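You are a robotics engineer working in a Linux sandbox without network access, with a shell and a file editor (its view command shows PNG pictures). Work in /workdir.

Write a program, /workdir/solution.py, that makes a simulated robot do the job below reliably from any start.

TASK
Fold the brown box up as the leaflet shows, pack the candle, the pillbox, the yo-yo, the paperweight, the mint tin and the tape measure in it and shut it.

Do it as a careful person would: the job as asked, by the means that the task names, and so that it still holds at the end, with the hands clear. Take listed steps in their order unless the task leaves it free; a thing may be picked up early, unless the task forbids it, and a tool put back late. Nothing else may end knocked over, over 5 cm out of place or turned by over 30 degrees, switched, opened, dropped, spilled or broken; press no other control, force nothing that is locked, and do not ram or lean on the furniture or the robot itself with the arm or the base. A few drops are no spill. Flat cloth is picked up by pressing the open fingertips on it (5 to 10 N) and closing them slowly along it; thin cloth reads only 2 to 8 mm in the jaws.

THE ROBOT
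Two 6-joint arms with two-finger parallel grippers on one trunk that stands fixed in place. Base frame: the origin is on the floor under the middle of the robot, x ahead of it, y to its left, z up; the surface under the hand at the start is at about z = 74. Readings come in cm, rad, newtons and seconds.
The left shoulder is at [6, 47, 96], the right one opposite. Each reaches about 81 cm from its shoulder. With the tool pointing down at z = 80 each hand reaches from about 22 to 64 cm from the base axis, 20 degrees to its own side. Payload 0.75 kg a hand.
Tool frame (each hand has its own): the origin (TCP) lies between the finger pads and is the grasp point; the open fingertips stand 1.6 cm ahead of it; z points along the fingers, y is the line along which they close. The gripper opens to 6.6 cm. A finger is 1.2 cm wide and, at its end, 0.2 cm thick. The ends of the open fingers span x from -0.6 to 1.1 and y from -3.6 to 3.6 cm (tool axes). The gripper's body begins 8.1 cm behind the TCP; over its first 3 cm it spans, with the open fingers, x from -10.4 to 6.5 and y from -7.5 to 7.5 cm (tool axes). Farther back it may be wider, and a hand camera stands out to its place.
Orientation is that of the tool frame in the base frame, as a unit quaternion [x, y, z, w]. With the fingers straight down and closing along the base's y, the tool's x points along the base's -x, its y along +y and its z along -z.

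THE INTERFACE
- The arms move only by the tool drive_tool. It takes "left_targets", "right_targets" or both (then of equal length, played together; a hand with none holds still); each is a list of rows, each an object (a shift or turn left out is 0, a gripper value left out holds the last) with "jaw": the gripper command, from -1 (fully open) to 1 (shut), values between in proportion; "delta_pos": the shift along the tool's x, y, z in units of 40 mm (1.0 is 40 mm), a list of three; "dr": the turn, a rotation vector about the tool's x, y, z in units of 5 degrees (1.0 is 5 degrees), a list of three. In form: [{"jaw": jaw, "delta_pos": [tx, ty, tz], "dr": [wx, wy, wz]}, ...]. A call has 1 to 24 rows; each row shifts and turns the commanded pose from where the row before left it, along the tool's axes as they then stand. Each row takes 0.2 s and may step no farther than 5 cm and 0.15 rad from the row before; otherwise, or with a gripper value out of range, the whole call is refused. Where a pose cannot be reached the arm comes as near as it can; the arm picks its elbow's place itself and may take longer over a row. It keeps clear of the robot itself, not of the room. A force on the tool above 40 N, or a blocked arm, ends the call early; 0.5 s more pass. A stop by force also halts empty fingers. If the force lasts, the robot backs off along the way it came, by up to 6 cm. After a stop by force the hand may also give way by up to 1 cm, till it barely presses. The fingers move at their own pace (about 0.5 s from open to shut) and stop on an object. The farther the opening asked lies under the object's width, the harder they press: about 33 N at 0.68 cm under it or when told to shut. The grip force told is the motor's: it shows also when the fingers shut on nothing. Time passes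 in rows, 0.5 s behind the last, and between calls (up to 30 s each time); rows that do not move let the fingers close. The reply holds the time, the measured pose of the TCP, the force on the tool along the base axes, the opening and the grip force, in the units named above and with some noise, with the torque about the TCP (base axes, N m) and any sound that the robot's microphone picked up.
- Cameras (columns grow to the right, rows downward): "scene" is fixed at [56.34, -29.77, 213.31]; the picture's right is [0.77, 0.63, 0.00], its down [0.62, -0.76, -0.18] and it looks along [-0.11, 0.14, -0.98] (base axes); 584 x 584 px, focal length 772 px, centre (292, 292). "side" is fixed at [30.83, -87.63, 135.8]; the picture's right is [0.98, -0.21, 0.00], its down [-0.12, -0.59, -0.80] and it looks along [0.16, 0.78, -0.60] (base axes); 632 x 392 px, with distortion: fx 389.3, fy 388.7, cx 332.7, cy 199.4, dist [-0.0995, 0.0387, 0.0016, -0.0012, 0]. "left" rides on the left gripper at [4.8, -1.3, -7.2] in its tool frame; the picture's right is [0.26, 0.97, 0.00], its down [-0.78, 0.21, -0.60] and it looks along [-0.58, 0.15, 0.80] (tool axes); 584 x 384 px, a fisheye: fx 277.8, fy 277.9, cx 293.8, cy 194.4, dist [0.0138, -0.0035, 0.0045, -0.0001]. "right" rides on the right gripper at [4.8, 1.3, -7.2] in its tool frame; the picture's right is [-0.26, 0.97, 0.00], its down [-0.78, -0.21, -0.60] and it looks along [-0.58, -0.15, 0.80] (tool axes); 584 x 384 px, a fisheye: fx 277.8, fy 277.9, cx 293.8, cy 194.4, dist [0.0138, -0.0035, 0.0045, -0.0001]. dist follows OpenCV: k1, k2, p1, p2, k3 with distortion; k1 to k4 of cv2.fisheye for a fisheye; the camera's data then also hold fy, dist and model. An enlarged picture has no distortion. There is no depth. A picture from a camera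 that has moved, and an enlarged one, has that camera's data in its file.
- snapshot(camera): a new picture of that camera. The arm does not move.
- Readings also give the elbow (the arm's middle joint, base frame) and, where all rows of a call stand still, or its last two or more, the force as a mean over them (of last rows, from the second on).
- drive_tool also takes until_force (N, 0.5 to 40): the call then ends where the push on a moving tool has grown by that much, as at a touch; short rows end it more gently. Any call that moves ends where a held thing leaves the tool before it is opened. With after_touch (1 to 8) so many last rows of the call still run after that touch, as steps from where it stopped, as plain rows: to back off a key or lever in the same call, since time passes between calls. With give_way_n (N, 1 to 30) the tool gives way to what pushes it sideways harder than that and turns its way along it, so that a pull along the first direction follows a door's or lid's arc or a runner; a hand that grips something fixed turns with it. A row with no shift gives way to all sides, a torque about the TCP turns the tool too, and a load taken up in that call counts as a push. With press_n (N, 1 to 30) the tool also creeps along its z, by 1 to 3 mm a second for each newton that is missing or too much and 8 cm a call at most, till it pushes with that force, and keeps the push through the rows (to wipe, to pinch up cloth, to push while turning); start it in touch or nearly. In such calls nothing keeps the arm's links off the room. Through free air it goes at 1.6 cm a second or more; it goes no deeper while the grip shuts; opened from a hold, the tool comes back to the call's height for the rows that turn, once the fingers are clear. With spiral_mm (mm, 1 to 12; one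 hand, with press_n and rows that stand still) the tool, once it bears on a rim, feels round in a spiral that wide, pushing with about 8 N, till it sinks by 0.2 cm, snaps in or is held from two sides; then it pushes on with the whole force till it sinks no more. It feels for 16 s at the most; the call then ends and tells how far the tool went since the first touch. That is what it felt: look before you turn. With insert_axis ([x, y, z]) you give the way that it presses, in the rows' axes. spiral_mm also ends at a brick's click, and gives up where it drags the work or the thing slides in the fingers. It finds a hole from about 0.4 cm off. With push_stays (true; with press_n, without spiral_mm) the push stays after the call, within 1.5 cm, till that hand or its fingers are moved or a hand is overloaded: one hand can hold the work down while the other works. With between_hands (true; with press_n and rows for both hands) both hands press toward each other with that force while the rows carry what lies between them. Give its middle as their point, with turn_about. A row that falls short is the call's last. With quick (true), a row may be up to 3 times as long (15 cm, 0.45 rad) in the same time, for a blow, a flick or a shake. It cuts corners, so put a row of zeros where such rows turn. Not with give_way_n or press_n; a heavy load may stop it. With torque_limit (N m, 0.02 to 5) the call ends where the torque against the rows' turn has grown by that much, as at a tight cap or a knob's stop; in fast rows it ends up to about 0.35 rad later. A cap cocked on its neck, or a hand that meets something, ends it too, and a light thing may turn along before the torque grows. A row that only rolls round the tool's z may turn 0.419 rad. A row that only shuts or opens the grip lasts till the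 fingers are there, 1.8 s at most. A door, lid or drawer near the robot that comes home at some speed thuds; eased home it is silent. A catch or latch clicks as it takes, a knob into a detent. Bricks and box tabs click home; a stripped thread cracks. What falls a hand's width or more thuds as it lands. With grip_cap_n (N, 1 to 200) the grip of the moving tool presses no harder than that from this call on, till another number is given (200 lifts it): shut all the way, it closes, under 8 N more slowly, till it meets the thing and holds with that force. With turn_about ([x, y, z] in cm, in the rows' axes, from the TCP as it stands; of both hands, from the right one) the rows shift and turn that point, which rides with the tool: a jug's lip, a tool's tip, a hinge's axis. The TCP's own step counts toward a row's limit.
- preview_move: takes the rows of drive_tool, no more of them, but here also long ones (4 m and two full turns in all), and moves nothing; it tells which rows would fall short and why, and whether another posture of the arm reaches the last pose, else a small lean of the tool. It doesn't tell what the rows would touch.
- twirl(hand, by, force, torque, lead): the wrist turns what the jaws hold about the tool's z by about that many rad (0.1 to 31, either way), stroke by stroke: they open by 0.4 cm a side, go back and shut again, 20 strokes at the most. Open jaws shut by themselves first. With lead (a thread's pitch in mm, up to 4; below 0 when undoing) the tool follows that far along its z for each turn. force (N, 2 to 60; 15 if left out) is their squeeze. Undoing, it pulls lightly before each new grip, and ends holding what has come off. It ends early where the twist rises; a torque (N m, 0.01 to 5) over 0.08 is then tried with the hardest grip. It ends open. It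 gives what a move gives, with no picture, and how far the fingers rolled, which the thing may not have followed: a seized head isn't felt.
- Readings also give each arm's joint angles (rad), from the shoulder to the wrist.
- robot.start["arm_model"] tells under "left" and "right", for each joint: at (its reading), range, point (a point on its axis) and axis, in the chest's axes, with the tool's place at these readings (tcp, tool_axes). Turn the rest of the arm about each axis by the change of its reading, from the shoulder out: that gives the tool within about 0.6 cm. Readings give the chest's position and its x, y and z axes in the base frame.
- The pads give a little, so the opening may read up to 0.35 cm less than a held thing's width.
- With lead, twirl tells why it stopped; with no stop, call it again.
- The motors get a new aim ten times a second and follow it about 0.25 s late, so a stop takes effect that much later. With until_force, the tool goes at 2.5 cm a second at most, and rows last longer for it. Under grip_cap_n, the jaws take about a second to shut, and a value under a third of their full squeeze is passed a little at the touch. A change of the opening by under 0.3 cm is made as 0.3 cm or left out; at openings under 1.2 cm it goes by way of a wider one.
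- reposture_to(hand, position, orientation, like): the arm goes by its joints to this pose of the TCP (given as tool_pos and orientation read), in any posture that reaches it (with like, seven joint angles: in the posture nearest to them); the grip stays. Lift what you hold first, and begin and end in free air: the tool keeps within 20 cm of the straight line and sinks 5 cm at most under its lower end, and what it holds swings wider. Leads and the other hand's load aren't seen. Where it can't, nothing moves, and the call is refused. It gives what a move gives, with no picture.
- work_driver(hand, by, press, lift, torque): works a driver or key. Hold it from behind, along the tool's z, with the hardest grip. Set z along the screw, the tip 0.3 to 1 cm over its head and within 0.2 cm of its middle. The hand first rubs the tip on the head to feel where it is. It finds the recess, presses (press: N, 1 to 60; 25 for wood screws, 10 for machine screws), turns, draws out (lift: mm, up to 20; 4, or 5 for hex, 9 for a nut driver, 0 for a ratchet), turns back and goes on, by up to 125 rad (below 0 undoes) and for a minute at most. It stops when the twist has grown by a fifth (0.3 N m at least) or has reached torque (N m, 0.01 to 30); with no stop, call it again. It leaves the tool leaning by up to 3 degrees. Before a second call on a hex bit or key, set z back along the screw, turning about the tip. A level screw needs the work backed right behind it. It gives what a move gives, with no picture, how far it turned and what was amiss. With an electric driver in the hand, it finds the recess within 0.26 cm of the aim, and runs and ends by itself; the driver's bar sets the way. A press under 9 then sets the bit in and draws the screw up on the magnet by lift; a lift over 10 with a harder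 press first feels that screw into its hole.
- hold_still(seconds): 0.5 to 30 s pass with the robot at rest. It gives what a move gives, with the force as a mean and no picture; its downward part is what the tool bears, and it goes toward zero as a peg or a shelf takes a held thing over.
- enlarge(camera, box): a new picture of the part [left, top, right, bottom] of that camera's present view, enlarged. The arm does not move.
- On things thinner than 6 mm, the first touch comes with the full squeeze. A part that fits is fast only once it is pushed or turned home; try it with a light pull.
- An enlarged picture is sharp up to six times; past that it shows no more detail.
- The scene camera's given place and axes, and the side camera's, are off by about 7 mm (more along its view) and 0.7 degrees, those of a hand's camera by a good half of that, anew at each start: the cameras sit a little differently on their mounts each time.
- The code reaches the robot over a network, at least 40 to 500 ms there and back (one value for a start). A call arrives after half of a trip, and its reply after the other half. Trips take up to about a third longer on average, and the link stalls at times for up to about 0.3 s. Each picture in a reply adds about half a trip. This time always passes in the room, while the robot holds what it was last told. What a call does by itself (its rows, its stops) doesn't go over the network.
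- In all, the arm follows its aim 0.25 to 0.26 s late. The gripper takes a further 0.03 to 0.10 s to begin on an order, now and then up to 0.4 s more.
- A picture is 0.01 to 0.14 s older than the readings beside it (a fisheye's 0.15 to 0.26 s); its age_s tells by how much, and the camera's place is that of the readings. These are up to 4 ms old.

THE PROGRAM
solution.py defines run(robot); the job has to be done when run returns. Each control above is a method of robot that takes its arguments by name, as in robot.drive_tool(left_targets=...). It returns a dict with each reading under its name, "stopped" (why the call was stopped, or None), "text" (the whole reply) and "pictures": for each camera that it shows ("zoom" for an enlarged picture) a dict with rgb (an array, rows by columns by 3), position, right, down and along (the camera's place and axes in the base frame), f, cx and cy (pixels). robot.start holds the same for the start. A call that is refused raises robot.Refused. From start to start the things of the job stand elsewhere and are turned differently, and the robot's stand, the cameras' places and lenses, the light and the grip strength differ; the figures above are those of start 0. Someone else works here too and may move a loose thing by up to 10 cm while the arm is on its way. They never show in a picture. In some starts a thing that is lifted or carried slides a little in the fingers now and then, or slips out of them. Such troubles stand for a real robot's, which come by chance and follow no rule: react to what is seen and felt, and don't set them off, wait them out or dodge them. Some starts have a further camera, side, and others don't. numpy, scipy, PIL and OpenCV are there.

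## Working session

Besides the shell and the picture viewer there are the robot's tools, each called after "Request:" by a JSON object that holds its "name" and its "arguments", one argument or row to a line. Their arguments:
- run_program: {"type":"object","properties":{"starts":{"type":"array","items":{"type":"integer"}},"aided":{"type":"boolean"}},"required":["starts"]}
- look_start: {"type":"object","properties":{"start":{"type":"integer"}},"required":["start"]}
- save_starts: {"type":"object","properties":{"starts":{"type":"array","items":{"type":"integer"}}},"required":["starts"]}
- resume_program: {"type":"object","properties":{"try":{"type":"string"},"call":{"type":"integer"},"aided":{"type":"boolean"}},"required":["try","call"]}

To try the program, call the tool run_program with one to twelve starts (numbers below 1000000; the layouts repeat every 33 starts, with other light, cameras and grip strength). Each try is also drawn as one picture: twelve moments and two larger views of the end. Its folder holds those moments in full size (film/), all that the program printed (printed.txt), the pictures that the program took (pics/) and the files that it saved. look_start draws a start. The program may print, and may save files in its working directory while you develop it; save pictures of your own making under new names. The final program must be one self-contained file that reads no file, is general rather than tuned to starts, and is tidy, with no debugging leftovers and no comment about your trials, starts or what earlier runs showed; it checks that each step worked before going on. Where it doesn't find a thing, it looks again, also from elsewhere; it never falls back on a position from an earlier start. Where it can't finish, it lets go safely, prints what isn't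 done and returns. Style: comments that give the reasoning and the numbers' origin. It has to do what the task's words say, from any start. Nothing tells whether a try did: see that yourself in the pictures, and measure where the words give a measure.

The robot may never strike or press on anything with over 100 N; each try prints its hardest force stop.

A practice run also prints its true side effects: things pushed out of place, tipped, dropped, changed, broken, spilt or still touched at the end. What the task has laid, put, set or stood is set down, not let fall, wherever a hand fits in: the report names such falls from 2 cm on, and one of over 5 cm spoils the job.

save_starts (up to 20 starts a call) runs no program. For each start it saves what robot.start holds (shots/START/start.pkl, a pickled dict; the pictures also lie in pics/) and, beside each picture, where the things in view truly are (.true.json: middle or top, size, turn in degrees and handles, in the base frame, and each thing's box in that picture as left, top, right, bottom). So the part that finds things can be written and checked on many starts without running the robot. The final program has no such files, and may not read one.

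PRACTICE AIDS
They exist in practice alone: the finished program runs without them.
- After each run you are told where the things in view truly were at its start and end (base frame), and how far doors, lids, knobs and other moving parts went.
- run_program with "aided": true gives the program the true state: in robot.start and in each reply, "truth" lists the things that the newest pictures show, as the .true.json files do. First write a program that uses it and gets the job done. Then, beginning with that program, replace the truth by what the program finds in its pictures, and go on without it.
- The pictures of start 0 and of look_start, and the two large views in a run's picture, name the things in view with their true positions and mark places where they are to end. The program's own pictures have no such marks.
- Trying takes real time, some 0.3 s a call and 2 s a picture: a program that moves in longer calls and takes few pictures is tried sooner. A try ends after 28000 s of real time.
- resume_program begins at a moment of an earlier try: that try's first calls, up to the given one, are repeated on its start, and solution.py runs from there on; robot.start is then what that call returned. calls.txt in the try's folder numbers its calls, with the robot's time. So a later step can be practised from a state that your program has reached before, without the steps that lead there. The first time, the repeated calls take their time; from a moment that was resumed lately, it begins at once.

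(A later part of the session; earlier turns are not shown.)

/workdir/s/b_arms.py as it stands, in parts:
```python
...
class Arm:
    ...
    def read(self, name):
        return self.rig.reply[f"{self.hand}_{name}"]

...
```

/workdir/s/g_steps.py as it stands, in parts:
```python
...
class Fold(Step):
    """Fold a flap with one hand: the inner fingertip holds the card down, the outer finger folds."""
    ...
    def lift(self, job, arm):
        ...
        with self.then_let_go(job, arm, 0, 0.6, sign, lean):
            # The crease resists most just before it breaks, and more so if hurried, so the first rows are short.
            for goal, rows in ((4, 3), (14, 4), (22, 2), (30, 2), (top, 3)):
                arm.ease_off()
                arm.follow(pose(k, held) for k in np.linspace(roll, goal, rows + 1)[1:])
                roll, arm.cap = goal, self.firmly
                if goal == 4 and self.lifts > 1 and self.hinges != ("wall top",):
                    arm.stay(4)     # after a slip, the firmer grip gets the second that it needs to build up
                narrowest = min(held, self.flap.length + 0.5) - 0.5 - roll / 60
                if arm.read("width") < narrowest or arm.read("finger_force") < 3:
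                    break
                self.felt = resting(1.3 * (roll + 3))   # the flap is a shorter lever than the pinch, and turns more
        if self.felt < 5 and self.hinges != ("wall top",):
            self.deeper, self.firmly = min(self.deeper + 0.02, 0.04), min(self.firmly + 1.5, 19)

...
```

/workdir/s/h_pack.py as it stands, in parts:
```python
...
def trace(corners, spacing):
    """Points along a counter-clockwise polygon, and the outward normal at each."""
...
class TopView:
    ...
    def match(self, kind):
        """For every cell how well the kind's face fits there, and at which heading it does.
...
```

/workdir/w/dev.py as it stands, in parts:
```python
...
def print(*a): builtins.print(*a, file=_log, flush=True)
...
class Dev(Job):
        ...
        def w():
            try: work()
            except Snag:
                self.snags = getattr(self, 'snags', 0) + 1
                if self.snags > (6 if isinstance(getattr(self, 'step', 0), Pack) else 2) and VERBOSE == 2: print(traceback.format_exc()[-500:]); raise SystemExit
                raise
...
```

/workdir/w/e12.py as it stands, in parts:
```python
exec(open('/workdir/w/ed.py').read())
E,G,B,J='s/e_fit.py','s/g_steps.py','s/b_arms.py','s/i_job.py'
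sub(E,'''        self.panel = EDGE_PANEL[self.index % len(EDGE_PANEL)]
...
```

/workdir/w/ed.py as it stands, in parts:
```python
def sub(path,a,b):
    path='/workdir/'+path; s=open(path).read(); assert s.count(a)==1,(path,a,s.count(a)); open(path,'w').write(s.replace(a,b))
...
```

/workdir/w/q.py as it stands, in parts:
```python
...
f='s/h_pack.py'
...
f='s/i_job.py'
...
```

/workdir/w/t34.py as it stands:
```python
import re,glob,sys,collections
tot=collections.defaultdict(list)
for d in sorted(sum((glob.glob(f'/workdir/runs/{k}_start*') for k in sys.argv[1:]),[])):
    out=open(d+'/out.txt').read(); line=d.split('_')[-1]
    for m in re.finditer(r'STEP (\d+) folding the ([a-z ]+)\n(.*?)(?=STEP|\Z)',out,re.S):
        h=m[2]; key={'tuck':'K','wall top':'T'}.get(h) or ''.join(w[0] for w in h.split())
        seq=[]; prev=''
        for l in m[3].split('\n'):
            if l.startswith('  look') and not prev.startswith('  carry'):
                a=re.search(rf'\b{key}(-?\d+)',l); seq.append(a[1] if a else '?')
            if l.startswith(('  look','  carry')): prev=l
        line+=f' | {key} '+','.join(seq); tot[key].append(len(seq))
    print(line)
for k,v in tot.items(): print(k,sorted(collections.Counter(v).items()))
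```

```bash
cd /workdir; cat s/i_job.py; cat s/f_room.py
```

```text
# ------------------------------------------------------------------------------------------------- the job

# Calibration views in the blank's frame: fingertips (x, y, z), turn about the vertical, lean toward -y and +x.
VIEWS = {"right": [(-5, 0, 17, 0, 0, 0), (-3, -5, 11, -69, 0, 0), (3, 5, 10, -34, 23, 11),
                   (1, -3, 10, 69, 17, -17), (5, 7, 11, 126, -6, 23), (-5, 7, 9, 57, -17, 11),
                   (-5, -10, 9, 11, 11, -23), (7, -5, 9, 137, 23, 0)],
         "left": [(-3, 21, 17, 0, 0, -11), (-1, 17, 11, -57, 11, -17), (1, 11, 11, -34, 23, -29),
                  (-3, 19, 10, -126, 17, -6), (-1, 9, 11, -92, 6, -34), (-7, 15, 10, 34, -6, -23),
                  (3, 19, 10, 69, 23, -17), (5, 17, 10, -137, 29, -17)]}


def view_poses(hand):
    return [hand_at(vec(x, y, z), -UP, Y, WIDE).turned(spin(np.radians([b, -a, 0])) @ turn(UP, heading), vec(x, y, z))
            for x, y, z, heading, a, b in VIEWS[hand]]


def parking_places(hand, target):
    """Poses close to the shoulder and high over the table, from which the hand's camera looks at the target."""
    places = [shoulder(hand) + turn(UP, SIDE[hand] * heading) @ vec(out, 0, -4)
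              for heading in range(-45, 76, 15) for out in (27, 33)]
    toward = [unit((target - tips) * (1, 1, 0)) for tips in places]
    return [hand_at(tips, way * sin(32) - UP * cos(32), np.cross(UP, way), WIDE) for tips, way in zip(places, toward)]


class Job:
    def __init__(self, robot):
        self.rig = Rig(robot)
        self.right, self.left = self.rig.arms
        self.arms = {arm.hand: arm for arm in self.rig.arms}
        self.whole = Camera(robot.start["pictures"]["scene"], self.rig.bodies())    # kept at its true pose
        self.given_R = self.whole.R
        self.box = Box((42, -15, TABLE), 0)
        self.room, self.overviews, self.sightings = None, [], []
        self.steps = [Fold("far side", 78, 66, 155), Fold("near side", 78, 66, 155),
                      Ear("near", "front"), Ear("near", "back"), Ear("far", "back"), Ear("far", "front"),
                      Fold("wall top", 24, 18, 58), RaiseFront(), RollFront(),
                      Fold("far wing", 90, 82, 172), Fold("near wing", 90, 82, 172), Fold("tuck", 63, 55, 128),
                      BackEars(), RaiseBack(), Pack(), Shut()]

    # ---- seeing

    def scene(self, points=None):
        """A scene picture at the camera's true pose: all of it, or enlarged round the points."""
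        camera = self.rig.picture("scene", self.room, None if points is None else self.whole.frame_round(points))
        return camera.placed(self.whole.p, self.whole.R @ self.given_R.T @ camera.R)

    def hand_view(self, arm):
        camera = self.rig.picture(arm.hand, self.room)
        given = Pose(camera.p, camera.R)
        return camera.placed(*true_camera(arm.hand, arm.joints(), given, arm.zero, arm.mount)[:2]), given

    def surround(self, spare):
        edges = self.box.edges()[::8]
        return np.concatenate([edges + spare * k for k in (X, -X, Y, -Y)])

    def other(self, arm):
        return self.left if arm is self.right else self.right

    def park(self, arm, points, kept_free, watching=False):
        """Take a hand to where it hides none of the points and keeps out of the balls `kept_free`."""
        def cost(pose):
            q = arm.solve(pose)
            body, room = body_of(arm.hand, q), (self.room.ease if self.room else ease)(arm.hand, pose.p, pose.R)
            blocked = gap_between(arm.sweep(pose), self.other(arm).body()) < 0
            return (30 * hidden_by(body, self.whole.p, points).mean() + 5 * (room < 0) + 20 * blocked
                    + max(10 - gap_between(body, kept_free), 0) + abs(q - arm.joints())[:3].sum() / 4
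                    + watching * np.linalg.norm(pose.p - self.box.origin) / 40)

        place = min(parking_places(arm.hand, points.mean(0)), key=cost)
        if np.linalg.norm(place.p - arm.goal.p) > 1:
            arm.unload()
            arm.cap = 200
            arm.travel(place, self.headroom())

    def clear_view(self, points, watching=None):
        """Take the hands up and out of the scene camera's view of these points; one may be wanted to watch."""
        for arm in sorted(self.rig.arms, key=lambda k: k is watching):
            if arm is watching or not arm.is_up() or hidden_by(arm.body(), self.whole.p, points).any():
                self.park(arm, points, self.other(arm).body(), arm is watching)

    def travel(self, arm, pose):
        """Take a hand to `pose`; the other arm makes way unless it is at work."""
        other, sweep = self.other(arm), arm.sweep(pose)
        if other.is_up() and gap_between(sweep, other.body()) < 6:
            self.park(other, self.surround(1), sweep)
        arm.unload()
        arm.cap = 200
        arm.travel(pose, self.headroom())

    def headroom(self):
        return max(self.box.edges()[:, 2].max() - TABLE + 4, 9)

    def look(self, hinges=(), earlier=None):
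        """Find the box and the angles of its creases anew; `hinges` may have changed a lot.

        Where the picture belies the shape that a step should have left, the `earlier` one is tried as well."""
        for attempt, box in enumerate([self.box, earlier or self.box] * 2):
            if not self.guarded(lambda: self.clear_view(self.surround(1 + 5 * attempt), self.right)):
                continue
            for arm in self.rig.arms:
                arm.regain_step()
            if attempt:
                self.box = find_box(self.scene(), box, np.arange(-45, 46, 3))[0]
            fit = read_box(self.scene(self.surround(4)), self.hand_view(self.right)[0], self.box, hinges)
            # The lid may reach out of the camera's view, but the enlargement must not have cut off more than that.
            framed, in_view = (k.shows(k.project(fit.box.edges())).mean() for k in (fit.camera, self.whole))
            if fit.share > 0.6 and framed > 0.9 * max(in_view, 0.5) and self.room.support(fit.box.origin) > 0:
                self.box = fit.box
                return
        raise Unfinished("the box is not to be seen")

    def box_has_moved(self):
        """Check, past the arms, whether somebody has moved the box while they were on their way."""
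        fit = place_box(self.scene(self.surround(10)), self.box)
        moved = fit.share > 0.5 and np.linalg.norm(fit.box.edges() - self.box.edges(), axis=1).mean() > 0.6
        if moved:
            self.box = fit.box
        return moved

    def glance(self):
        if self.box_has_moved():
            raise Snag("the box has moved")

    def support(self, point):
        """Height of the surface that a thing stands on there."""
        if self.box.holds(point):
            return TABLE + CARD
        return TABLE + BOARD_TOP * (self.room.grid.look_up(self.room.off_board, point) < 0)

    def open_to_search(self, view, things):
        """The cells of a view that lie on the table, clear of the baskets and of the things that are found."""
        points = view.grid.points(TABLE + THING_TOP + 1)
        apart = [np.linalg.norm((points - thing.foot)[..., :2], axis=-1) > 2.4 for thing in things.values()]
        return np.logical_and.reduce(apart + [self.room.clearance(points) > 1, self.room.support(points) > 0])

    def find_things(self):
        """The things by name. Those that the first picture misses are sought farther, then from the hands,
        and at last as having fallen over."""
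        floor = self.box.point(np.array([(x, y, 0) for x in (-10, 10) for y in (-9, 9)]))
        places = np.r_[floor[:, :2], self.room.grid.xy[self.room.off_board < 0]]
        things, views, missing = {}, [], KINDS
        for spare, arm in ((5, None), (16, None), (16, self.left), (16, self.right)):
            low, high = places.min(0) - spare, places.max(0) + spare
            region = Grid(low + 4, high - 2, 3).points(TABLE + 2).reshape(-1, 3)
            self.clear_view(region, arm)
            views.append(TopView(self.hand_view(arm)[0] if arm else self.scene(region), low, high, TABLE + 2.6))
            for name, thing in views[-1].find(missing, self.open_to_search(views[-1], things), self.support).items():
                # From a slant the foot of a thing that is known can pass for the top of one that is missing.
                if all(np.linalg.norm(thing.foot - other.foot) > 3.5 for other in things.values()):
                    things[name] = thing
            missing = [kind for kind in KINDS if kind.name not in things]
            if not missing:
                break
        for kind in missing:
            props = np.concatenate([self.box.edges()] + [thing.rim() for thing in things.values()])
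            foot = views[1].find_fallen(kind, self.open_to_search(views[1], things), self.support, props)[0].foot
            near = Grid(foot[:2] - 6, foot[:2] + 6, 2).points(TABLE + 2).reshape(-1, 3)
            self.clear_view(near)
            view = TopView(self.scene(near), foot[:2] - 7, foot[:2] + 7, TABLE + 2.6)
            thing, score = view.find_fallen(kind, self.open_to_search(view, things), self.support, props)
            if score > 0.6:        # the things score 0.85 or more, stray edges up to 0.55
                things[kind.name] = thing
        return things

    def find_blank(self):
        """Find the blank, and from its outline the true pose of the scene camera."""
        for attempt in range(4):
            self.overviews.append(self.scene() if attempt else self.whole)
            self.box, score = find_box(self.overviews[-1], self.box, np.arange(-180, 180, 3))
            anywhere = Grid((25, -55), (60, 25), 5).points(TABLE).reshape(-1, 3)
            self.clear_view(self.surround(3) if score > 1 else anywhere)
            self.overviews.append(self.scene())
            self.box = find_box(self.overviews[-1], self.box, np.arange(-180, 180, 3))[0]
            camera = self.scene(self.surround(4))
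            fit = fit_edges(camera, self.box, (16, 10, 6, 4, 3, 2, 2), box_play=(2, 3), camera_play=(1.0, 0.7))
            if fit.share > 0.7:
                self.box = fit.box
                self.whole = self.whole.placed(fit.camera.p, fit.camera.R @ camera.R.T @ self.whole.R)
                self.blank = self.box
                return
        raise Unfinished("the blank is not to be seen")

    def map_room(self):
        self.room = Room([camera.placed(self.whole.p, self.whole.R) for camera in self.overviews], self.blank)

    def survey(self):
        """Map the table; where the arms have hidden a part of it in every picture, they make way."""
        self.find_blank()
        self.map_room()
        for _ in range(2):
            if len(self.room.hidden) > 5:
                self.clear_view(self.room.hidden)
                self.overviews.append(self.scene())
                self.map_room()
        if self.room.off_board.min() > -3:
            raise Unfinished("the board with the things is not to be seen")

    def calibrate(self, arm):
        """Look at the blank from many sides to learn where the hand truly is."""
        views = view_poses(arm.hand)
        for k in range(2 * len(views)):
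            seen = sum(sighting.hand == arm.hand for sighting in self.sightings)
            if k >= len(views) and seen >= 6:
                break
            pose = eased(arm.hand, self.world(views[k % len(views)].shifted(3 * UP * (k // len(views)))), spare=1)
            if self.room.ease(arm.hand, pose.p, pose.R) < 0:
                continue
            self.travel(arm, pose)
            arm.settle(0.1, 1)
            camera, given = self.hand_view(arm)
            if self.box_has_moved():
                self.look()
                continue
            fit = fit_edges(camera, self.box, (40, 30, 20, 14, 9, 6, 4, 3, 3), camera_play=(1, 4))
            if fit.count >= 40 and fit.share > 0.75:
                self.sightings.append(sighting_of(arm.hand, arm.joints(), given, fit))
                self.put_right(calibrate(self.rig.arms, self.sightings, self.box.origin))
        if sum(sighting.hand == arm.hand for sighting in self.sightings) < 4:
            raise Unfinished(f"the {arm.hand} hand's camera does not find the blank")

    def put_right(self, change):
        self.sightings = [seen._replace(found=change(seen.found)) for seen in self.sightings]
        self.whole = self.whole.placed(*change(Pose(self.whole.p, self.whole.R))[:2])
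        self.box, self.blank = (box.put(change(Pose(box.origin, box.R))) for box in (self.box, self.blank))

    # ---- working

    def world(self, pose):
        return self.box.world(pose)

    def way(self, need):
        return best_way(self.room, self.box, need)

    def hover(self, arm, pose, rise=7.0, glance=True):
        """Bring a hand over a pose of the box frame."""
        self.travel(arm, eased(arm.hand, self.world(pose).shifted(rise * UP), spare=-0.25))
        if glance:
            self.glance()

    def guarded(self, work):
        """Returns whether the work ran through; if a move ends early, both hands let go and back off."""
        try:
            work()
            return True
        except Snag as snag:
            print(f"Stopped ({snag}); looking again.")
            for arm in self.rig.arms:
                self.room.caution += 1.0 * (not arm.in_step)
                arm.back_off()
            return False

    def attempt(self, work, hinges=()):
        before = self.box
        self.guarded(work)
        self.look(hinges, before)

    def needs_of(self, steps):
        edges = self.box.local(self.box.edges())
        return [need for step in steps for need in step.needs(self.box)] + [
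            InView(edges[EDGE_PANEL == NAMES.index(hinge)]) for step in steps for hinge in step.hinges]

    def make_room(self, needs, later):
        for _ in range(3):
            carry = Carry(self.room, self.box)
            place = better_place(self.room, self.box, needs, later, carry)
            if place is None:
                return
            self.attempt(lambda: carry.run(self, place))

    def work_through(self, step, later):
        self.room.caution = 0.0
        for _ in range(step.tries):
            if step.done(self):
                return
            due = step.due(self.box)
            self.make_room(self.needs_of([due]), self.needs_of(later))
            self.attempt(lambda: due.run(self), due.hinges)
        if not (step.done(self) or step.will_do(self)):
            raise Unfinished(f"{step.name} does not take")

    def prepare(self):
        self.survey()
        self.calibrate(self.right)
        self.look()
        sides = self.steps[:2]
        # The left hand is calibrated about where it will work, over the blank's front.
        self.make_room([Need("left", {0: [hand_at(vec(-2, 14, 3), -UP, Y)]})], self.needs_of(sides))
        self.calibrate(self.left)
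        self.map_room()
        self.look()
        # The handier side goes first; once it stands, the blank is easily carried by it.
        here = place_of(self.room, self.box)
        self.steps[:2] = sorted(sides, key=lambda step: -min(here.suit(step.needs(self.box))[0], 1.5))

    def run(self):
        try:
            self.prepare()
            while self.steps:
                self.work_through(self.steps[0], self.steps[1:3])
                self.steps.pop(0)
        except (Unfinished, Snag, self.rig.robot.Refused) as trouble:
            print(f"Giving up: {trouble}. Not done: {', '.join(step.name for step in self.steps)}.")
            for arm in self.rig.arms:
                arm.back_off()


def run(robot):
    Job(robot).run()


# ------------------------------------------------------------------------------------------ the table's map

CARD_WARMTH = 0.46      # how much warmer card is than the grey table, under any light
BOARD_TOP, THING_TOP, BASKET_TOP = 0.9, 3.6, 7.6       # heights over the table


def neutral_of(view, seen):
    """Warmth and lightness of the table, the commonest bright and colourless surface in a view."""
    warm, light = warmth(view)[seen], lightness(view)[seen]
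    plain = (abs(warm) < 0.25) & (light > np.percentile(light, 35))
    counts, edges = np.histogram(warm[plain], 25, (-0.25, 0.25))
    common = plain & (abs(warm - edges[counts.argmax()] - 0.01) < 0.03)
    return np.median(warm[common]), np.median(light[common])


def find_box(camera, box, turns):
    """Slide the box's silhouette over the card-coloured parts of the table, turned by each of `turns`."""
    grid = Grid((0, -90), (90, 45), 0.5)
    view, seen = grid.view(camera, TABLE), ~camera.misses(grid.points(TABLE))
    neutral, table_light = neutral_of(view, seen)
    card = np.clip((warmth(view) - neutral) / CARD_WARMTH * 2 - 1, -1, 1)
    card[~seen | ((card < 0) & (lightness(view) < table_light - 0.7))] = 0      # the robot hides what lies there
    patch = Grid(box.origin[:2] - 40, box.origin[:2] + 40.1, grid.cell)
    shape = box.cast(camera.p, unit(patch.points(TABLE) - camera.p))[1] >= 0
    rim = morph(shape, cv2.MORPH_DILATE, 4) & ~shape
    # The rim weighs as much as the shape, so a stretch of wooden floor scores nothing.
    template = (shape / shape.sum() - rim / rim.sum()).astype(np.float32)
    best = (-np.inf,)
    for angle in turns:
        turned = cv2.warpAffine(template, cv2.getRotationMatrix2D((80, 80), -float(angle), 1), (161, 161))
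        score = cv2.filter2D(card.astype(np.float32), -1, turned, borderType=cv2.BORDER_CONSTANT)
        cell = np.unravel_index(score.argmax(), score.shape)
        best = max(best, (score[cell], *grid.xy[cell], angle))
    score, x, y, angle = best
    return box.moved((x, y, TABLE), (box.yaw + angle + 180) % 360 - 180), score


def parts_of(mask):
    """The connected parts of a mask, largest first."""
    count, labels, stats, _ = cv2.connectedComponentsWithStats(mask.astype(np.uint8))
    return [labels == k for k in sorted(range(1, count), key=lambda k: -stats[k, cv2.CC_STAT_AREA])]


def filled(shape, corners):
    return cv2.fillPoly(np.zeros(shape, np.uint8), [np.round(corners).astype(np.int32)], 1) > 0


def points_of(mask):
    return cv2.findNonZero(mask.astype(np.uint8))


class Room:
    """Where the table ends and how high the things on it stand."""
    LEVELS = vec(0, 1.6, 4.2, 6.2, 8.3, 11, 15, 20)

    def __init__(self, cameras, blank):
        """The pictures differ in where the arms stand; the brightest of them shows each spot."""
        self.caution = 0.0      # room that is asked on top, after a move was refused
        grid = self.grid = Grid((5, -85), (90, 65), 0.4)
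        views = np.array([grid.view(camera, TABLE) for camera in cameras])
        behind = np.array([camera.misses(grid.points(TABLE)) for camera in cameras])
        brightest = (np.array([blur(lightness(view), 2) for view in views]) - 9 * behind).argmax(0)
        view, seen = np.take_along_axis(views, brightest[None, ..., None], 0)[0], ~behind.all(0)
        self.in_view = -grid.distance_to(cameras[0].shows(cameras[0].project(grid.points(TABLE))))
        self.neutral, self.light = neutral_of(view, seen)
        warm, light = blur(warmth(view), 1) - self.neutral, lightness(view) - self.light
        on_blank = morph(panel_under(blank.local(grid.points(TABLE))[..., :2]) >= 0, cv2.MORPH_DILATE, 5)

        # The board is dark blue throughout, unlike the shaded folds of a light blue cloth.
        blue = [part for part in parts_of(morph(seen & (warm < -0.25), cv2.MORPH_CLOSE, 1))
                if np.percentile(light[part], 90) < -0.12]
        board = filled(seen.shape, cv2.boxPoints(cv2.minAreaRect(points_of(blue[0])))) if blue else seen & False
        self.off_board = grid.distance_to(board)
        open_ground = morph(seen, cv2.MORPH_ERODE, 2) & ~on_blank & (self.off_board > 1.5)

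        # The table's near edge is the line that best parts its grey from the wooden floor and the robot's stand.
        near = open_ground & (abs(grid.xy[..., 1]) < 45) & (grid.xy[..., 0] < 55)
        votes, lines = np.where((abs(warm) < 0.12) & (light > -0.45), 1, -1)[near], []
        for heading in range(-70, 71, 2):
            inward = vec(cos(heading), sin(heading))
            below, marks = np.histogram(grid.xy[near] @ inward, np.arange(0, 40, grid.cell), weights=votes)
            lines.append((np.cumsum(below).min() + votes[grid.xy[near] @ inward < 0].sum(),
                          marks[np.cumsum(below).argmin() + 1], *inward))
        self.edge = vec(*min(lines)[1:])
        in_reach = (abs(grid.xy - (48, -5)) < (22, 55)).all(-1) & (self.in_view > 0) & (self.support(grid.xy) > 2)
        self.hidden = grid.points(TABLE)[in_reach & ~seen][::12]

        # Leaflet and baskets are cream-coloured, a little warmer than the table even where that is shaded.
        standing = open_ground & (abs(warm) > 0.055) & (self.support(grid.xy) > 2)
        self.height = np.select([self.off_board < -1.8, board], [THING_TOP, BOARD_TOP], 0.0)
        brown = morph(warm > 0.2, cv2.MORPH_OPEN, 2)
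        for part in parts_of(morph(morph(standing, cv2.MORPH_OPEN, 1), cv2.MORPH_CLOSE, 2)):
            if part.sum() * grid.cell ** 2 > 25:
                part = filled(part.shape, cv2.convexHull(points_of(part)))
                if len(parts_of(part & brown)) > 4:
                    # The leaflet, known by its many drawings, leans back: it rises by 1.3 cm a cm at most.
                    self.height[part] = (1 + 1.3 * grid.cell * np.cumsum(part, axis=1))[part]
                else:
                    self.height[morph(part, cv2.MORPH_DILATE, 3)] = BASKET_TOP
        self.clear = np.array([grid.distance_to(self.height > max(level - 0.6, 0)) for level in self.LEVELS])

    def support(self, points):
        """How far inside the table's edge the points lie."""
        return points[..., :2] @ self.edge[1:] - self.edge[0]

    def clearance(self, points):
        """Level distance from each point to the nearest thing that stands as high."""
        level = np.clip(np.searchsorted(self.LEVELS, points[..., 2] - TABLE, "right") - 1, 0, None)
        cells = np.clip(np.round(self.grid.cells(points)), 0, vec(*self.height.shape[::-1]) - 1).astype(int)
        return self.clear[level, cells[..., 1], cells[..., 0]]

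    def ease(self, hand, p, R):
        return np.minimum(ease(hand, p, R), self.clearance(outline_of(p, R)).min(-1) - 0.8) - self.caution


class Need(NamedTuple):
    """What a step asks of one arm: any one of the ways, each a few key poses in the box frame."""
    hand: str
    ways: dict

    def room_at(self, places):
        return np.max([places.ease(self.hand, poses) for poses in self.ways.values()], 0)


class InView(NamedTuple):
    """What a step asks of the scene camera: to see most of these points of the box frame."""
    points: np.ndarray

    def room_at(self, places):
        """A lack counts for little, since a good view is not worth a cramped arm."""
        inside = places.room.grid.look_up(places.room.in_view, places.points(self.points))
        return np.maximum(np.median(inside, 1) - 1.5, -0.4)


class Places:
    """Many places for the box, judged all at once."""

    def __init__(self, room, origins, yaws):
        self.room, self.origins, self.yaws = room, origins, yaws
        self.R = turn(UP, yaws)

    def points(self, local):
        return self.origins[:, None] + local @ np.swapaxes(self.R, 1, 2)

    def only(self, chosen):
        return Places(self.room, self.origins[chosen], self.yaws[chosen])

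    def footing(self, box):
        """Room round the box; its floor and side walls have to lie on the table."""
        clear = self.room.clearance(self.points(box.local(box.edges()[::4]))).min(1) - 0.6
        reach = HALF_WIDTH + (4.2 if box.angles["near side"] < 50 else 0)
        feet = [(-reach, 0, 0)] + [(-9, y, 0) for y in (-8, 8)] + [(-7, -26, 0)]
        return np.minimum(clear, self.room.support(self.points(np.array(feet))).min(1))

    def ease(self, hand, poses):
        p = self.points(np.array([pose.p for pose in poses]))
        R = self.R[:, None] @ np.array([pose.R for pose in poses])
        return np.fmin(self.room.ease(hand, p, R).min(1), wrist_ease(inverse(hand, p, R)))

    def suit(self, needs):
        return np.min([np.full(len(self.yaws), 9.0)] + [need.room_at(self) for need in needs], 0)


def place_of(room, box):
    return Places(room, box.origin[None], vec(box.yaw))


def best_way(room, box, need):
    """The first way that has room enough, or else the roomiest."""
    here = place_of(room, box)
    return max(need.ways, key=lambda way: min(here.ease(need.hand, need.ways[way])[0], 0.5))


def better_place(room, box, needs, later, carry):
    """Where to move the box for `needs`, with an eye on `later`; None if it is as well off where it is."""
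    here = place_of(room, box)
    now = min(here.suit(needs)[0], here.footing(box)[0] + 1)
    if now >= 0:
        return None
    yaws = np.arange(-60, 36, 4.0) if carry.turns else box.yaw
    x, y, yaw = (k.ravel() for k in np.meshgrid(np.arange(26, 50.0), np.arange(-38, -4.0), yaws))
    places = Places(room, np.c_[x, y, np.full_like(x, TABLE)], yaw)
    least = min(here.footing(box)[0], 0.3) - 0.3
    for share in (1, 0.75, 0.5, 0.25):      # the way there has to be as free as the place itself
        on_the_way = Places(room, box.origin + (places.origins - box.origin) * share,
                            box.yaw + (places.yaws - box.yaw) * share)
        places = places.only(on_the_way.footing(box) >= least)
        if not len(places.yaws):
            return None
    suit = np.minimum(places.suit(needs + [carry.need]), places.footing(box) + 1)
    trip = np.linalg.norm(places.origins - box.origin, axis=1) + abs(places.yaws - box.yaw) / 4
    best = np.argmax(np.minimum(suit, 1.5) + 0.3 * np.clip(places.suit(later), -4, 1) - 0.02 * trip)
    return box.moved(places.origins[best], places.yaws[best]) if suit[best] > now + 0.3 else None
```

```bash
cd /workdir; python3 w/t34.py 111 119 122 | tail -8; cat > w/t60.py <<'E'
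import re,glob,sys
for d in sorted(sum((glob.glob(f'/workdir/runs/{k}_start*') for k in sys.argv[1:]),[])):
    out=open(d+'/out.txt').read(); steps=[(int(a),b) for a,b in re.findall(r'STEP (\d+) (.*)',out)]
    L=[l for l in open(d+'/trace.txt') if l[0].isdigit()]
    seq=[];cur=None;res={}
    for l in L:
        m=re.match(r'(\d+) \d+ (\w) (\d+) .*?F \[(.*?)\] p(\d+) w([\d.]+)/([-\d.]+) f([-\d.]+)',l); n=int(m[1])
        st=[b for a,b in steps if a<=n]
        if not st or not st[-1].startswith('folding'): continue
        if m[2]=='r' and m[6]=='0.0' and int(m[5])>10:
            if cur is None: cur=[]; res.setdefault(st[-1],[]).append(cur)
            cur.append((float(m[7]),float(m[8])))
        else: cur=None
    for k,v in res.items():
        v=[c for c in v if c[0][0]>3.5 and len(c)>=3]
        if len(v)>=3:
            print(d.split('/')[-1],k[12:])
            for c in v: print('     ',' '.join(f'{w:.2f}/{f:.0f}' for w,f in c))
E
python3 w/t60.py 111 119 122 | head -150
```

```text
start199 | ns 3,10,24,78 | fs 15,21,74,80 | T 8 | fw 0,18,93 | nw 21,86,92 | K 15,72
start200 | ns 20,80 | fs 16,23,43,80 | T 8,22 | fw 12,50,92 | nw 21,92 | K 24,69
fs [(3, 4), (4, 19), (5, 10), (6, 1), (7, 1)]
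ns [(2, 4), (3, 14), (4, 9), (5, 2), (7, 2), (8, 1), (9, 1), (13, 1), (16, 1), (18, 1)]
T [(1, 28), (2, 7)]
fw [(2, 5), (3, 10), (4, 8), (5, 5), (6, 3), (7, 1), (8, 1), (10, 1)]
nw [(2, 17), (3, 7), (4, 6), (5, 3), (7, 1)]
K [(2, 20), (3, 6), (4, 4), (5, 1), (7, 1), (8, 1)]
111_start166 near side
      6.02/10 6.00/10 2.44/1
      6.26/10 6.22/10 6.20/13 2.08/0
      5.94/10 5.90/10 5.88/17 5.78/15 3.40/0
111_start167 near side
      6.02/10 5.97/9 2.94/0
      5.86/10 5.83/10 5.81/16 5.70/16 0.81/0
      5.62/10 5.56/10 5.54/16 5.43/15 4.16/16
      5.56/11 5.48/9 5.48/16 4.08/14
111_start167 far wing
      5.21/11 5.16/9 2.35/1
      5.08/9 5.02/10 5.02/15 4.19/10 0.00/21
      5.21/9 5.16/10 5.13/16 4.16/10 3.40/15
      5.16/10 5.10/10 5.10/16 3.43/9
      4.54/10 4.32/10 2.59/7
111_start167 near wing
      5.02/9 4.97/10 1.54/0
      5.10/10 5.02/9 5.02/15 4.43/12 2.05/0
      4.97/10 4.89/10 4.86/16 4.75/15 3.86/10 3.40/15 3.35/13
111_start167 tuck
      5.10/10 5.05/10 1.92/0
      5.21/10 5.16/10 5.16/16 0.00/10
      5.08/10 5.05/9 4.94/16 3.78/8 3.40/15 3.40/14
111_start172 far side
      5.82/11 5.78/10 1.42/1
      5.88/10 5.84/10 5.82/14 1.46/0
      5.66/11 5.63/11 5.62/18 5.52/16 5.21/9 0.00/18
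111_start172 far wing
      5.21/11 5.17/10 5.06/13 2.77/0
      5.12/10 5.06/9 5.05/14 4.90/12 3.34/14
      5.12/11 5.03/11 4.21/12 3.22/12
119_start179 near side
      5.81/10 5.78/9 3.13/0
      5.81/9 5.75/9 5.75/16 5.64/16
      5.61/9 5.54/8 5.54/16 5.41/16 4.25/8 4.18/14 4.11/15
119_start179 far side
      5.85/10 5.81/10 2.55/0
      5.34/9 5.30/9 5.27/16 5.20/14 0.00/0
      5.68/9 5.64/9 5.61/16 5.51/16 4.66/6 4.11/14 4.08/14
119_start179 far wing
      5.37/10 5.34/9 2.65/0
      5.34/9 5.30/9 5.30/16 1.46/0
      5.20/10 5.17/9 5.13/16 3.16/0
      5.13/9 5.10/9 5.07/20 3.50/18
119_start179 near wing
      5.20/9 5.17/8 2.35/0
      5.81/10 3.77/2 0.58/2
      5.30/8 3.88/0 0.41/1
      4.79/10 4.73/9 4.69/19 4.62/17 3.40/17
119_start179 tuck
      4.79/8 4.76/9 1.56/0
      4.96/9 4.93/10 4.90/16 0.75/0
      4.69/9 4.66/9 4.66/16 1.22/0
      4.90/9 4.86/10 4.83/19 4.73/17 3.37/19
119_start181 near side
      5.82/10 5.82/9 2.69/0
      5.79/9 5.76/10 5.73/16 2.62/0
      5.73/8 5.70/9 5.70/16 2.37/0
      5.82/9 5.79/9 5.60/19 2.37/0
      5.86/9 5.82/9 5.82/20 3.39/0
      5.92/9 5.86/9 5.82/19 2.69/0
      5.70/9 5.66/8 5.18/17 1.54/0
      5.82/9 5.79/9 5.76/19 3.04/0
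      5.95/10 5.92/9 5.89/20 3.36/0
      6.02/9 5.98/10 5.95/19 5.06/18 4.22/18 0.00/17 0.00/17
119_start181 tuck
      5.28/10 5.25/10 2.56/0
      5.18/10 5.12/10 5.12/16 1.89/0
      4.80/9 4.77/9 4.74/16 4.64/16 3.42/16 3.39/16 3.39/16
119_start185 far side
      6.19/9 6.14/9 2.16/1
      5.88/10 5.83/9 5.81/16 5.71/16 0.00/26
      5.88/9 5.83/9 5.81/16 5.66/15 4.56/7 4.20/14 4.13/16
119_start188 far side
      5.81/9 5.77/9 3.01/0
      5.92/9 5.88/8 5.84/16 2.94/0
      5.77/10 5.74/9 5.71/16 5.63/15 3.78/0
      5.53/10 5.46/10 5.46/16 4.69/8 4.20/15 4.17/15 4.09/16
119_start188 near side
      5.95/10 5.92/9 2.17/0
      5.74/10 5.71/10 5.67/16 2.87/0
      5.98/9 5.95/9 5.92/16 2.59/0
      5.49/9 5.42/10 4.93/12 4.09/19
      5.56/9 5.49/10 5.46/19 4.23/18
      5.49/9 5.46/9 5.08/19 4.30/17
      5.49/8 5.46/8 4.87/17 4.27/17
      5.98/10 5.95/9 5.92/20 4.48/9 4.20/19 4.13/17 4.13/17
119_start188 tuck
      5.39/9 5.35/9 2.34/0
      5.28/9 5.21/9 1.89/0
      5.39/9 5.32/9 5.21/16 2.62/0
122_start190 far side
      5.57/9 5.54/10 2.97/0
      5.35/9 5.32/10 5.32/16 5.24/14 0.00/0
      5.49/9 5.46/9 5.46/16 5.38/13 4.28/6 4.14/16 4.09/14
122_start190 near side
      5.77/9 5.71/9 2.52/0
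      5.85/9 5.82/9 5.82/16 2.52/0
      5.32/9 5.26/10 5.24/16 2.30/0
      5.99/8 5.96/9 5.94/20 1.12/0
      5.52/8 5.46/9 5.24/19 4.23/17
      5.85/9 5.80/10 5.77/20 4.79/8 1.43/0
      5.82/10 5.77/9 5.77/20 4.26/17
      5.94/10 5.91/10 5.88/20
      5.88/10 5.82/9 5.80/20
      5.99/9 5.94/9 5.57/19 4.23/16
      5.80/9 5.74/9 5.74/20 4.26/10
      5.94/9 5.88/9 5.85/19 4.20/15
      5.94/9 5.91/9 5.88/20 4.26/9
      5.96/9 5.91/9 5.91/19 4.37/10 4.20/19 4.09/20 4.09/19
122_start190 far wing
      5.12/9 5.07/8 2.63/0
      4.98/9 4.93/10 4.93/17 0.00/7
      4.48/9 4.42/9 4.42/16 3.47/14
      4.90/10 4.84/9 3.47/14
      5.07/9 5.01/10 3.86/10 3.44/18
      4.59/10 4.54/9 3.44/18
      3.86/9 3.75/9 1.54/6
122_start190 near wing
      5.35/9 5.29/9 2.55/0
      5.32/10 5.24/10 5.24/16 2.02/0
      5.21/10 5.15/9 5.12/16 4.59/13 3.42/14
122_start192 near side
      5.99/9 5.95/10 3.25/0
      5.85/9 5.81/10 5.79/16 3.04/0
      6.02/8 5.99/9 5.97/16 3.12/0
      5.91/9 5.87/9 5.85/19 3.53/0
      5.99/9 5.95/9 5.93/19
      5.99/10 5.95/10 5.93/20 1.65/0
      5.93/10 5.91/10 5.87/20 4.22/0
      5.78/9 5.74/9 5.30/18 1.60/0
      5.78/9 5.76/9 5.74/20 3.70/0
      5.93/10 5.87/9 5.85/19
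      5.89/9 5.85/9 5.83/19 4.67/9 1.73/0
      5.91/9 5.87/9 5.85/20 5.22/17 0.00/26
      6.00/9 5.95/9 5.76/20 4.20/19
      5.97/9 5.91/9 5.09/19 4.22/19
      6.02/10 5.97/9 4.85/13 4.24/19
      5.95/9 5.91/9 5.87/20 4.24/19
      6.02/9 5.97/10 5.64/19 4.24/10
      5.95/10 5.89/9 5.62/18 4.22/19
122_start194 near side
      6.07/9 6.03/9 3.61/0
      6.23/9 5.96/10 5.96/16 3.34/0
      5.94/9 5.87/10 5.87/16 5.76/16 4.64/10 4.14/16 4.14/16
122_start194 far wing
      5.26/9 5.21/9 2.35/2
      4.84/9 4.77/9 4.77/16 4.69/14 2.73/0
      5.04/9 4.97/9 4.95/16 4.00/10 3.39/14
122_start194 near wing
```

```bash
cd /workdir; grep -n "SOFTNESS\|DEAD_BAND" s/a_geo.py; cat w/build.sh; cat w/ed.py; cp -r s w/s_bak22a; cat > /tmp/e1.py <<'E'
exec(open('/workdir/w/ed.py').read())
sub('s/g_steps.py', """                narrowest = min(held, self.flap.length + 0.5) - 0.5 - roll / 60
""", """                # An inner fingertip that slides as far as the crease catches there, and the lift can go on.
                narrowest = min(held, self.flap.length + 0.5 * (self.hinges == ("wall top",))) - 0.5 - roll / 60
""")
E
python3 /tmp/e1.py; cat >> w/dev.py <<'E'
_lift = Fold.lift
def lift(self, job, arm):
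    if 'DEEPER' in globals(): self.deeper = DEEPER
    _lift(self, job, arm)
Fold.lift = lift
E
w/build.sh 1 "122_start192/state_78.pkl" "folding the far" ""; echo "DEEPER = 0.14" >> solution.py
```

```text
112:SOFTNESS = vec(6, 2.5, 2.5, 10, 14, 40) / 1000
116:DEAD_BAND, DEAD_BAND_PER_SAG = vec(2.2, 3, 6.5, 1.9, 3.4, 2.6) / 1000, vec(0, 0.54, 0, 0, 0, 0)
#!/bin/bash
# build.sh [TRUST] [RESUME] [UNTIL]
cd /workdir; cat s/*.py w/dev.py > solution.py
printf 'VERBOSE=%s\nRESUME="%s"\nUNTIL="%s"\nFROM="%s"\n' "${1:-1}" "$2" "$3" "$4" >> solution.py
python3 -c "exec(open('/workdir/solution.py').read())"; rm -f out.txt
def sub(path,a,b):
    path='/workdir/'+path; s=open(path).read(); assert s.count(a)==1,(path,a,s.count(a)); open(path,'w').write(s.replace(a,b))
def cut(path,a,b,new):
    path='/workdir/'+path; s=open(path).read(); assert s.count(a)==1,(a,s.count(a)); i=s.index(a); j=s.index(b,i) if b else len(s); open(path,'w').write(s[:i]+new+s[j:])
```

Request:
{"name": "resume_program", "arguments": {
  "try": "122_start192",
  "call": 78,
  "aided": true
}}

```text
start 192: the program ran to its end; ended at 502 s after 249 calls; force stops 0; side effects: none; picture: runs/123_start192/film.png
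truly, at the start (base frame, cm): brown box middle [44.0, -3.3, 74.1], turned 167.0 degrees; candle middle [36.2, 35.7, 76.2], turned -98.0 degrees; brown box inside top [44.0, -3.4, 74.3], turned 167.0 degrees; pillbox middle [35.0, 26.8, 75.8], turned -98.0 degrees; yo-yo middle [45.1, 34.5, 76.2], turned -98.0 degrees; paperweight middle [43.9, 25.6, 75.9], turned -98.0 degrees; mint tin middle [54.1, 33.2, 75.7], turned -98.0 degrees; tape measure middle [52.6, 24.4, 75.7], turned -98.0 degrees; brown box right side middle [32.0, -0.5, 74.1], turned to 0.0 degrees (shut 90.0, open 0.0); brown box right front ear middle [34.5, 10.4, 74.1], turned to -0.0 degrees (shut 90.0, open 0.0); brown box right back ear middle [29.5, -11.0, 74.1], turned to 0.0 degrees (shut 90.0, open 0.0); blue kit board middle [44.5, 30.0, 74.4], turned -98.0 degrees; brown box front wall middle [46.5, 7.4, 74.1], turned to -0.0 degrees (shut 90.0, open 0.0); brown box wall top middle [47.1, 9.9, 74.1], turned to -0.0 degrees (shut 90.0, open 0.0); brown box inner wall middle [47.7, 12.4, 74.1], turned to 0.0 degrees (shut 90.0, open 0.0); brown box back wall middle [41.6, -13.9, 74.1], turned to -0.0 degrees (shut 90.0, open 0.0)
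truly, at the end (base frame, cm): brown box middle [43.7, -10.6, 74.2], turned 159.0 degrees; candle middle [36.2, 35.7, 76.2], turned -98.0 degrees; brown box inside top [43.6, -10.8, 74.3], turned 159.0 degrees; pillbox middle [35.0, 26.8, 75.8], turned -98.0 degrees; yo-yo middle [45.1, 34.5, 76.2], turned -98.0 degrees; paperweight middle [43.9, 25.6, 75.9], turned -98.0 degrees; mint tin middle [54.1, 33.2, 75.7], turned -98.0 degrees; tape measure middle [52.6, 24.4, 75.7], turned -98.0 degrees; brown box lid flap middle [32.3, -39.7, 74.2], turned to 0.0 degrees (shut 90.0, open 0.0); brown box lid middle [35.9, -30.5, 74.1], turned to -0.0 degrees (shut 90.0, open 0.0); brown box left lid wing middle [46.4, -34.9, 74.2], turned to 0.0 degrees (shut 90.0, open 0.0); blue kit board middle [44.5, 30.0, 74.4], turned -98.0 degrees; brown box right lid wing middle [25.1, -26.6, 74.2], turned to 0.0 degrees (shut 90.0, open 0.0); brown box back wall middle [39.7, -20.8, 74.1], turned to -0.0 degrees (shut 90.0, open 0.0); brown box left back ear middle [51.2, -25.2, 74.2], turned to 0.1 degrees (shut 90.0, open 0.0); brown box right back ear middle [32.2, -16.4, 76.9], turned to 61.3 degrees (shut 90.0, open 0.0)
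truly, parts that move: brown box right side turns from 90 (shut) to 0 (open) degrees: 0 at the start, 0 to 142.9 on the way, 75 at the end; brown box right front ear turns from 90 (shut) to 0 (open) degrees: -0 at the start, -18.2 to 131.1 on the way, 64.2 at the end; brown box right back ear turns from 90 (shut) to 0 (open) degrees: 0 at the start, -18.1 to 123.7 on the way, 61.3 at the end; brown box front wall turns from 90 (shut) to 0 (open) degrees: -0 at the start, -0 to 0.9 on the way, 0.1 at the end; brown box wall top turns from 90 (shut) to 0 (open) degrees: -0 at the start, -0 to 0.1 on the way, 0.1 at the end; brown box inner wall turns from 90 (shut) to 0 (open) degrees: 0 at the start, 0 to 0.1 on the way, 0.1 at the end; brown box back wall turns from 90 (shut) to 0 (open) degrees: -0 at the start, -1 to 0.1 on the way, -0 at the end; brown box lid turns from 90 (shut) to 0 (open) degrees: 0 at the start, -0.1 to 0 on the way, -0 at the end
```

```bash
cd /workdir; cat runs/123_start192/out.txt; grep -E "w0.0/|STOP" runs/123_start192/trace.txt | cut -c1-160 | head -70; sed -n 22,34p runs/123_start192/trace.txt | cut -c1-170
```

```text
STEP 78 folding the near side
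  carry to [42. -5.] -13.51622118598466
  look 95 t118 [42.2 -5. ] -14 err [-0.2 -0.3 -0.7] 
   way r (1, 0, 40) 1.9
  look 117 t156 [41.5 -4.8] -13 err [-0.1 -0.3 -0.9] ns3
   way r (1, -18) 2.0
   STOP 130 row 3 (right hand): the held thing left the tool; the comma
  look 137 t187 [43.  -5.7] -15 err [-0.2 -0.4 -0.8] ns21
   way r (1, -18) 1.8
   STOP 154 row 5 (right hand): the held thing left the tool; the comma
  look 162 t230 [44.5 -6.4] -17 err [-0.1 -0.3 -0.7] ns76
   way r (1, -18) 1.5
  look 183 t262 [47.9 -8.3] -22 err [-0.1 -0.4 -0.8] ns81 nfe0/-4 nbe0/-4
STEP 183 turning the near front ear in
  carry to [ 44. -10.] -24.0
  look 194 t285 [44.1 -9.8] -24 err [-0.2 -0.3 -0.5] nfe0/-4
  look 218 t322 [43.9 -9.4] -23 err [-0.2 -0.4 -0.1] ns79 nfe64/65
STEP 218 turning the near back ear in
  look 239 t356 [43.7 -9.1] -23 err [-0.1 -0.3 -0.1] ns74 nbe62
STEP 239 turning the far back ear in
   way r (4, 20, 1) 0.4
  look 260 t391 [43.5 -9.7] -23 err [-0.1 -0.3 -0. ] fs0 fbe3/0
   way r (4, 20, 1) 1.1
  look 282 t427 [ 43.4 -10.2] -23 err [-0.2 -0.3 -0.8] fs0 fbe4/0
   way r (0, 20, -1) 0.6
  look 306 t466 [ 43.5 -10.4] -22 err [-0.2 -0.3 -0.1] fs0 fbe6/0
   way r (4, 20, 1) 0.9
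  look 327 t502 [ 43.5 -10.9] -22 err [-0.2 -0.3 -0.9] fs0 fbe6/0
Giving up: turning the far back ear in does not take. Not done: turning the far back ear in, turning the far front ear in, folding the wall top, raising the front wall, rolling the inner wall into its slots, folding the far wing, folding the near wing, folding the tuck, squaring the back ears, raising the back wall, packing the candle, the pillbox, the yo-yo, the paperweight, the mint tin, the tape measure, shutting the lid.
107 140 r 2  [-11.84   0.     0.23] e [-0.77 -0.19 -0.29] F [-2. -1. 28.] p31 w0.0/4.69 f9.8 r [-1.1  0.4  1. ] box [-0.3  0.5] 0 0.0 way [ 1  1  1 -1 -1  1] t 
108 141 r 3  [-11.84   0.     0.47] e [-0.78 -0.15 -0.19] F [-10. -12.  26.] p31 w0.0/4.65 f9.7 r [-1.1  0.1  1. ] box [-0.3  0.5] 0 8.3 way [-1  1 -1  1  1 -1]
109 143 r 4  [-11.78  -0.     0.9 ] e [-0.77 -0.11 -0.19] F [-12. -14.  26.] p30 w0.0/4.62 f12.8 r [-1.3  0.   1.2] box [-0.3  0.5] 0 18.8 way [-1  1 -1  1  1 -
110 144 r 2  [-11.68  -0.     1.23] e [-0.8  -0.04 -0.17] F [-11. -12.  20.] p27 w0.0/4.43 f4.3 r [-0.7  0.1  1.1] box [-0.2  0.5] 0 26.0 way [-1  1 -1  1  1 -1
111 146 r 2  [-11.54  -0.     1.55] e [ 0.24 -0.15 -1.08] F [-2. -1. 11.] p27 w0.0/0.8 f0.0 r [-0.8 -0.2 -0. ] box [-0.6  0.4] 0 7.2 way [-1  1 -1  1  1 -1] t [
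112 146 r 2  [-11.54  -0.     2.15] e [ 0.15 -0.16 -0.2 ] F [ 3.  3. -8.] p0 w0.0/0.0 f0.1 r [-0.9  0.2 -0. ] box [-0.7  0.4] 0 7.2 way [-1 -1  0  0  1  1] t [0
STOP stopped in row 3 (right hand): the held thing left the tool; the commanded pose is now the measured one
STOP stopped in row 5 (right hand): the held thing left the tool; the commanded pose is now the measured one
188 275 r 2  [-10.54   0.     2.62] e [ 0.13 -0.11 -0.02] F [2. 1. 5.] p0 w0.0/0.17 f32.8 r [-0.5 -0.2 -0. ] box [-0.2  0.3] 0 -4.1 way [ 1  1  1 -1 -1  1] t [0
189 276 r 4  [-10.32   0.     2.61] e [ 0.02  0.02 -0.02] F [ 9. 12. -4.] p0 w0.0/0.17 f33.3 r [-0.3  0.2  0.5] box [0.1 0.6] 0 -4.1 way [ 1 -1  1 -1 -1  1] t [
104 132 r 2  [-11.84  -0.     0.2 ] e [ 0.08 -0.22 -0.24] F [-1. -2. 26.] p31 w6.6/6.57 f0.0 r [-1.   0.4  0.9] box [0.1 0.4] 0 0.0 way [-1  1 -1 -1 -1  0] t [0.2 0.2 0.1
105 133 r 2  [-11.84  -0.     0.22] e [ 0.08 -0.21 -0.25] F [ 5.  5. 27.] p31 w6.6/6.57 f0.0 r [-0.9  0.6  0.9] box [0.1 0.4] 0 0.0 way [ 1  1  1 -1 -1  1] t [0.2 0.2 0.1
106 134 r 2  [-11.84   0.     0.23] e [ 0.08 -0.22 -0.26] F [ 4.  6. 27.] p31 w6.6/6.55 f0.1 r [-0.8  0.7  0.7] box [0.1 0.4] 0 0.0 way [ 1  1  1 -1 -1  1] t [0.2 0.2 0.1
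107 140 r 2  [-11.84   0.     0.23] e [-0.77 -0.19 -0.29] F [-2. -1. 28.] p31 w0.0/4.69 f9.8 r [-1.1  0.4  1. ] box [-0.3  0.5] 0 0.0 way [ 1  1  1 -1 -1  1] t [0.2 0.2 0
108 141 r 3  [-11.84   0.     0.47] e [-0.78 -0.15 -0.19] F [-10. -12.  26.] p31 w0.0/4.65 f9.7 r [-1.1  0.1  1. ] box [-0.3  0.5] 0 8.3 way [-1  1 -1  1  1 -1] t [0.2 0.
109 143 r 4  [-11.78  -0.     0.9 ] e [-0.77 -0.11 -0.19] F [-12. -14.  26.] p30 w0.0/4.62 f12.8 r [-1.3  0.   1.2] box [-0.3  0.5] 0 18.8 way [-1  1 -1  1  1 -1] t [0.2 
110 144 r 2  [-11.68  -0.     1.23] e [-0.8  -0.04 -0.17] F [-11. -12.  20.] p27 w0.0/4.43 f4.3 r [-0.7  0.1  1.1] box [-0.2  0.5] 0 26.0 way [-1  1 -1  1  1 -1] t [0.2 0
111 146 r 2  [-11.54  -0.     1.55] e [ 0.24 -0.15 -1.08] F [-2. -1. 11.] p27 w0.0/0.8 f0.0 r [-0.8 -0.2 -0. ] box [-0.6  0.4] 0 7.2 way [-1  1 -1  1  1 -1] t [0.2 0.2 0.
112 146 r 2  [-11.54  -0.     2.15] e [ 0.15 -0.16 -0.2 ] F [ 3.  3. -8.] p0 w0.0/0.0 f0.1 r [-0.9  0.2 -0. ] box [-0.7  0.4] 0 7.2 way [-1 -1  0  0  1  1] t [0.2 0.2 0.1
113 148 r 5  [-13.38  -0.     1.62] e [-0.08 -0.01 -0.1 ] F [ 9. 15. -6.] p0 w6.6/6.59 f0.1 r [-0.3  0.1  0.2] box [-0.7  0.4] 0 7.2 way [ 1 -1  1 -1 -1  1] t [0.2 0.2 0.
114 153 r 20 Q [ -2.72 -14.26  16.48] e [ 0.11 -0.02 -0.05] F [11.  7. -2.] p0 w6.6/6.59 f0.1 r [-0.8  0.   0.1] box [-0.7  0.4] 0 7.2 way [-1 -1  1  1 -1 -1] t [0.1 0.1 
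115 156 r 13 Q [ -1.36 -26.56  18.  ] e [-0.05  0.03  0.  ] F [ 9.  2. -0.] p0 w6.6/6.59 f0.1 r [-0.4 -0.   0. ] box [-0.7  0.4] 0 7.2 way [-1 -1  1  1 -1 -1] t [0.1 0.1 
118 162 r 20 Q [-9.44 -2.44 10.14] e [ 0.03  0.05 -0.05] F [-6. -9.  1.] p0 w6.6/6.59 f0.1 r [-0.   0.  -0.1] box [0.1 0.3] 0 7.2 way [ 1  1 -1 -1 -1  1] t [0. 0. 0.]
```

```bash
cd /workdir; python3 - <<'E'
exec(open('/workdir/w/ed.py').read())
sub('w/dev.py', "if 'DEEPER' in globals(): self.deeper = DEEPER", "if 'DEEPER' in globals() and self.hinges != ('wall top',): self.deeper = DEEPER")
E
sed -i 's/if len(v)>=3:/if len(v)>=int(__import__("os").environ.get("MIN",3)):/' w/t60.py
w/build.sh 1 "" "turning" ""; echo "DEEPER = 0.10" >> solution.py; MIN=1 python3 w/t60.py 111 119 122 | awk '/^1/{if(n)print n,c; n=$0; c=0; next}{c++}END{print n,c}' | grep side | grep -E "start(181|188|190|192|194|179|185|166|167|172|199|200)"
```

```text
111_start166 near side 3
111_start166 far side 2
111_start167 near side 4
111_start167 far side 2
111_start172 far side 3
111_start172 near side 2
119_start179 near side 3
119_start179 far side 3
119_start181 far side 1
119_start181 near side 10
119_start185 near side 1
119_start185 far side 3
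119_start188 far side 4
119_start188 near side 8
122_start190 far side 3
122_start190 near side 14
122_start192 near side 18
122_start194 far side 1
122_start194 near side 3
122_start199 near side 3
122_start199 far side 1
122_start200 near side 1
122_start200 far side 2
```

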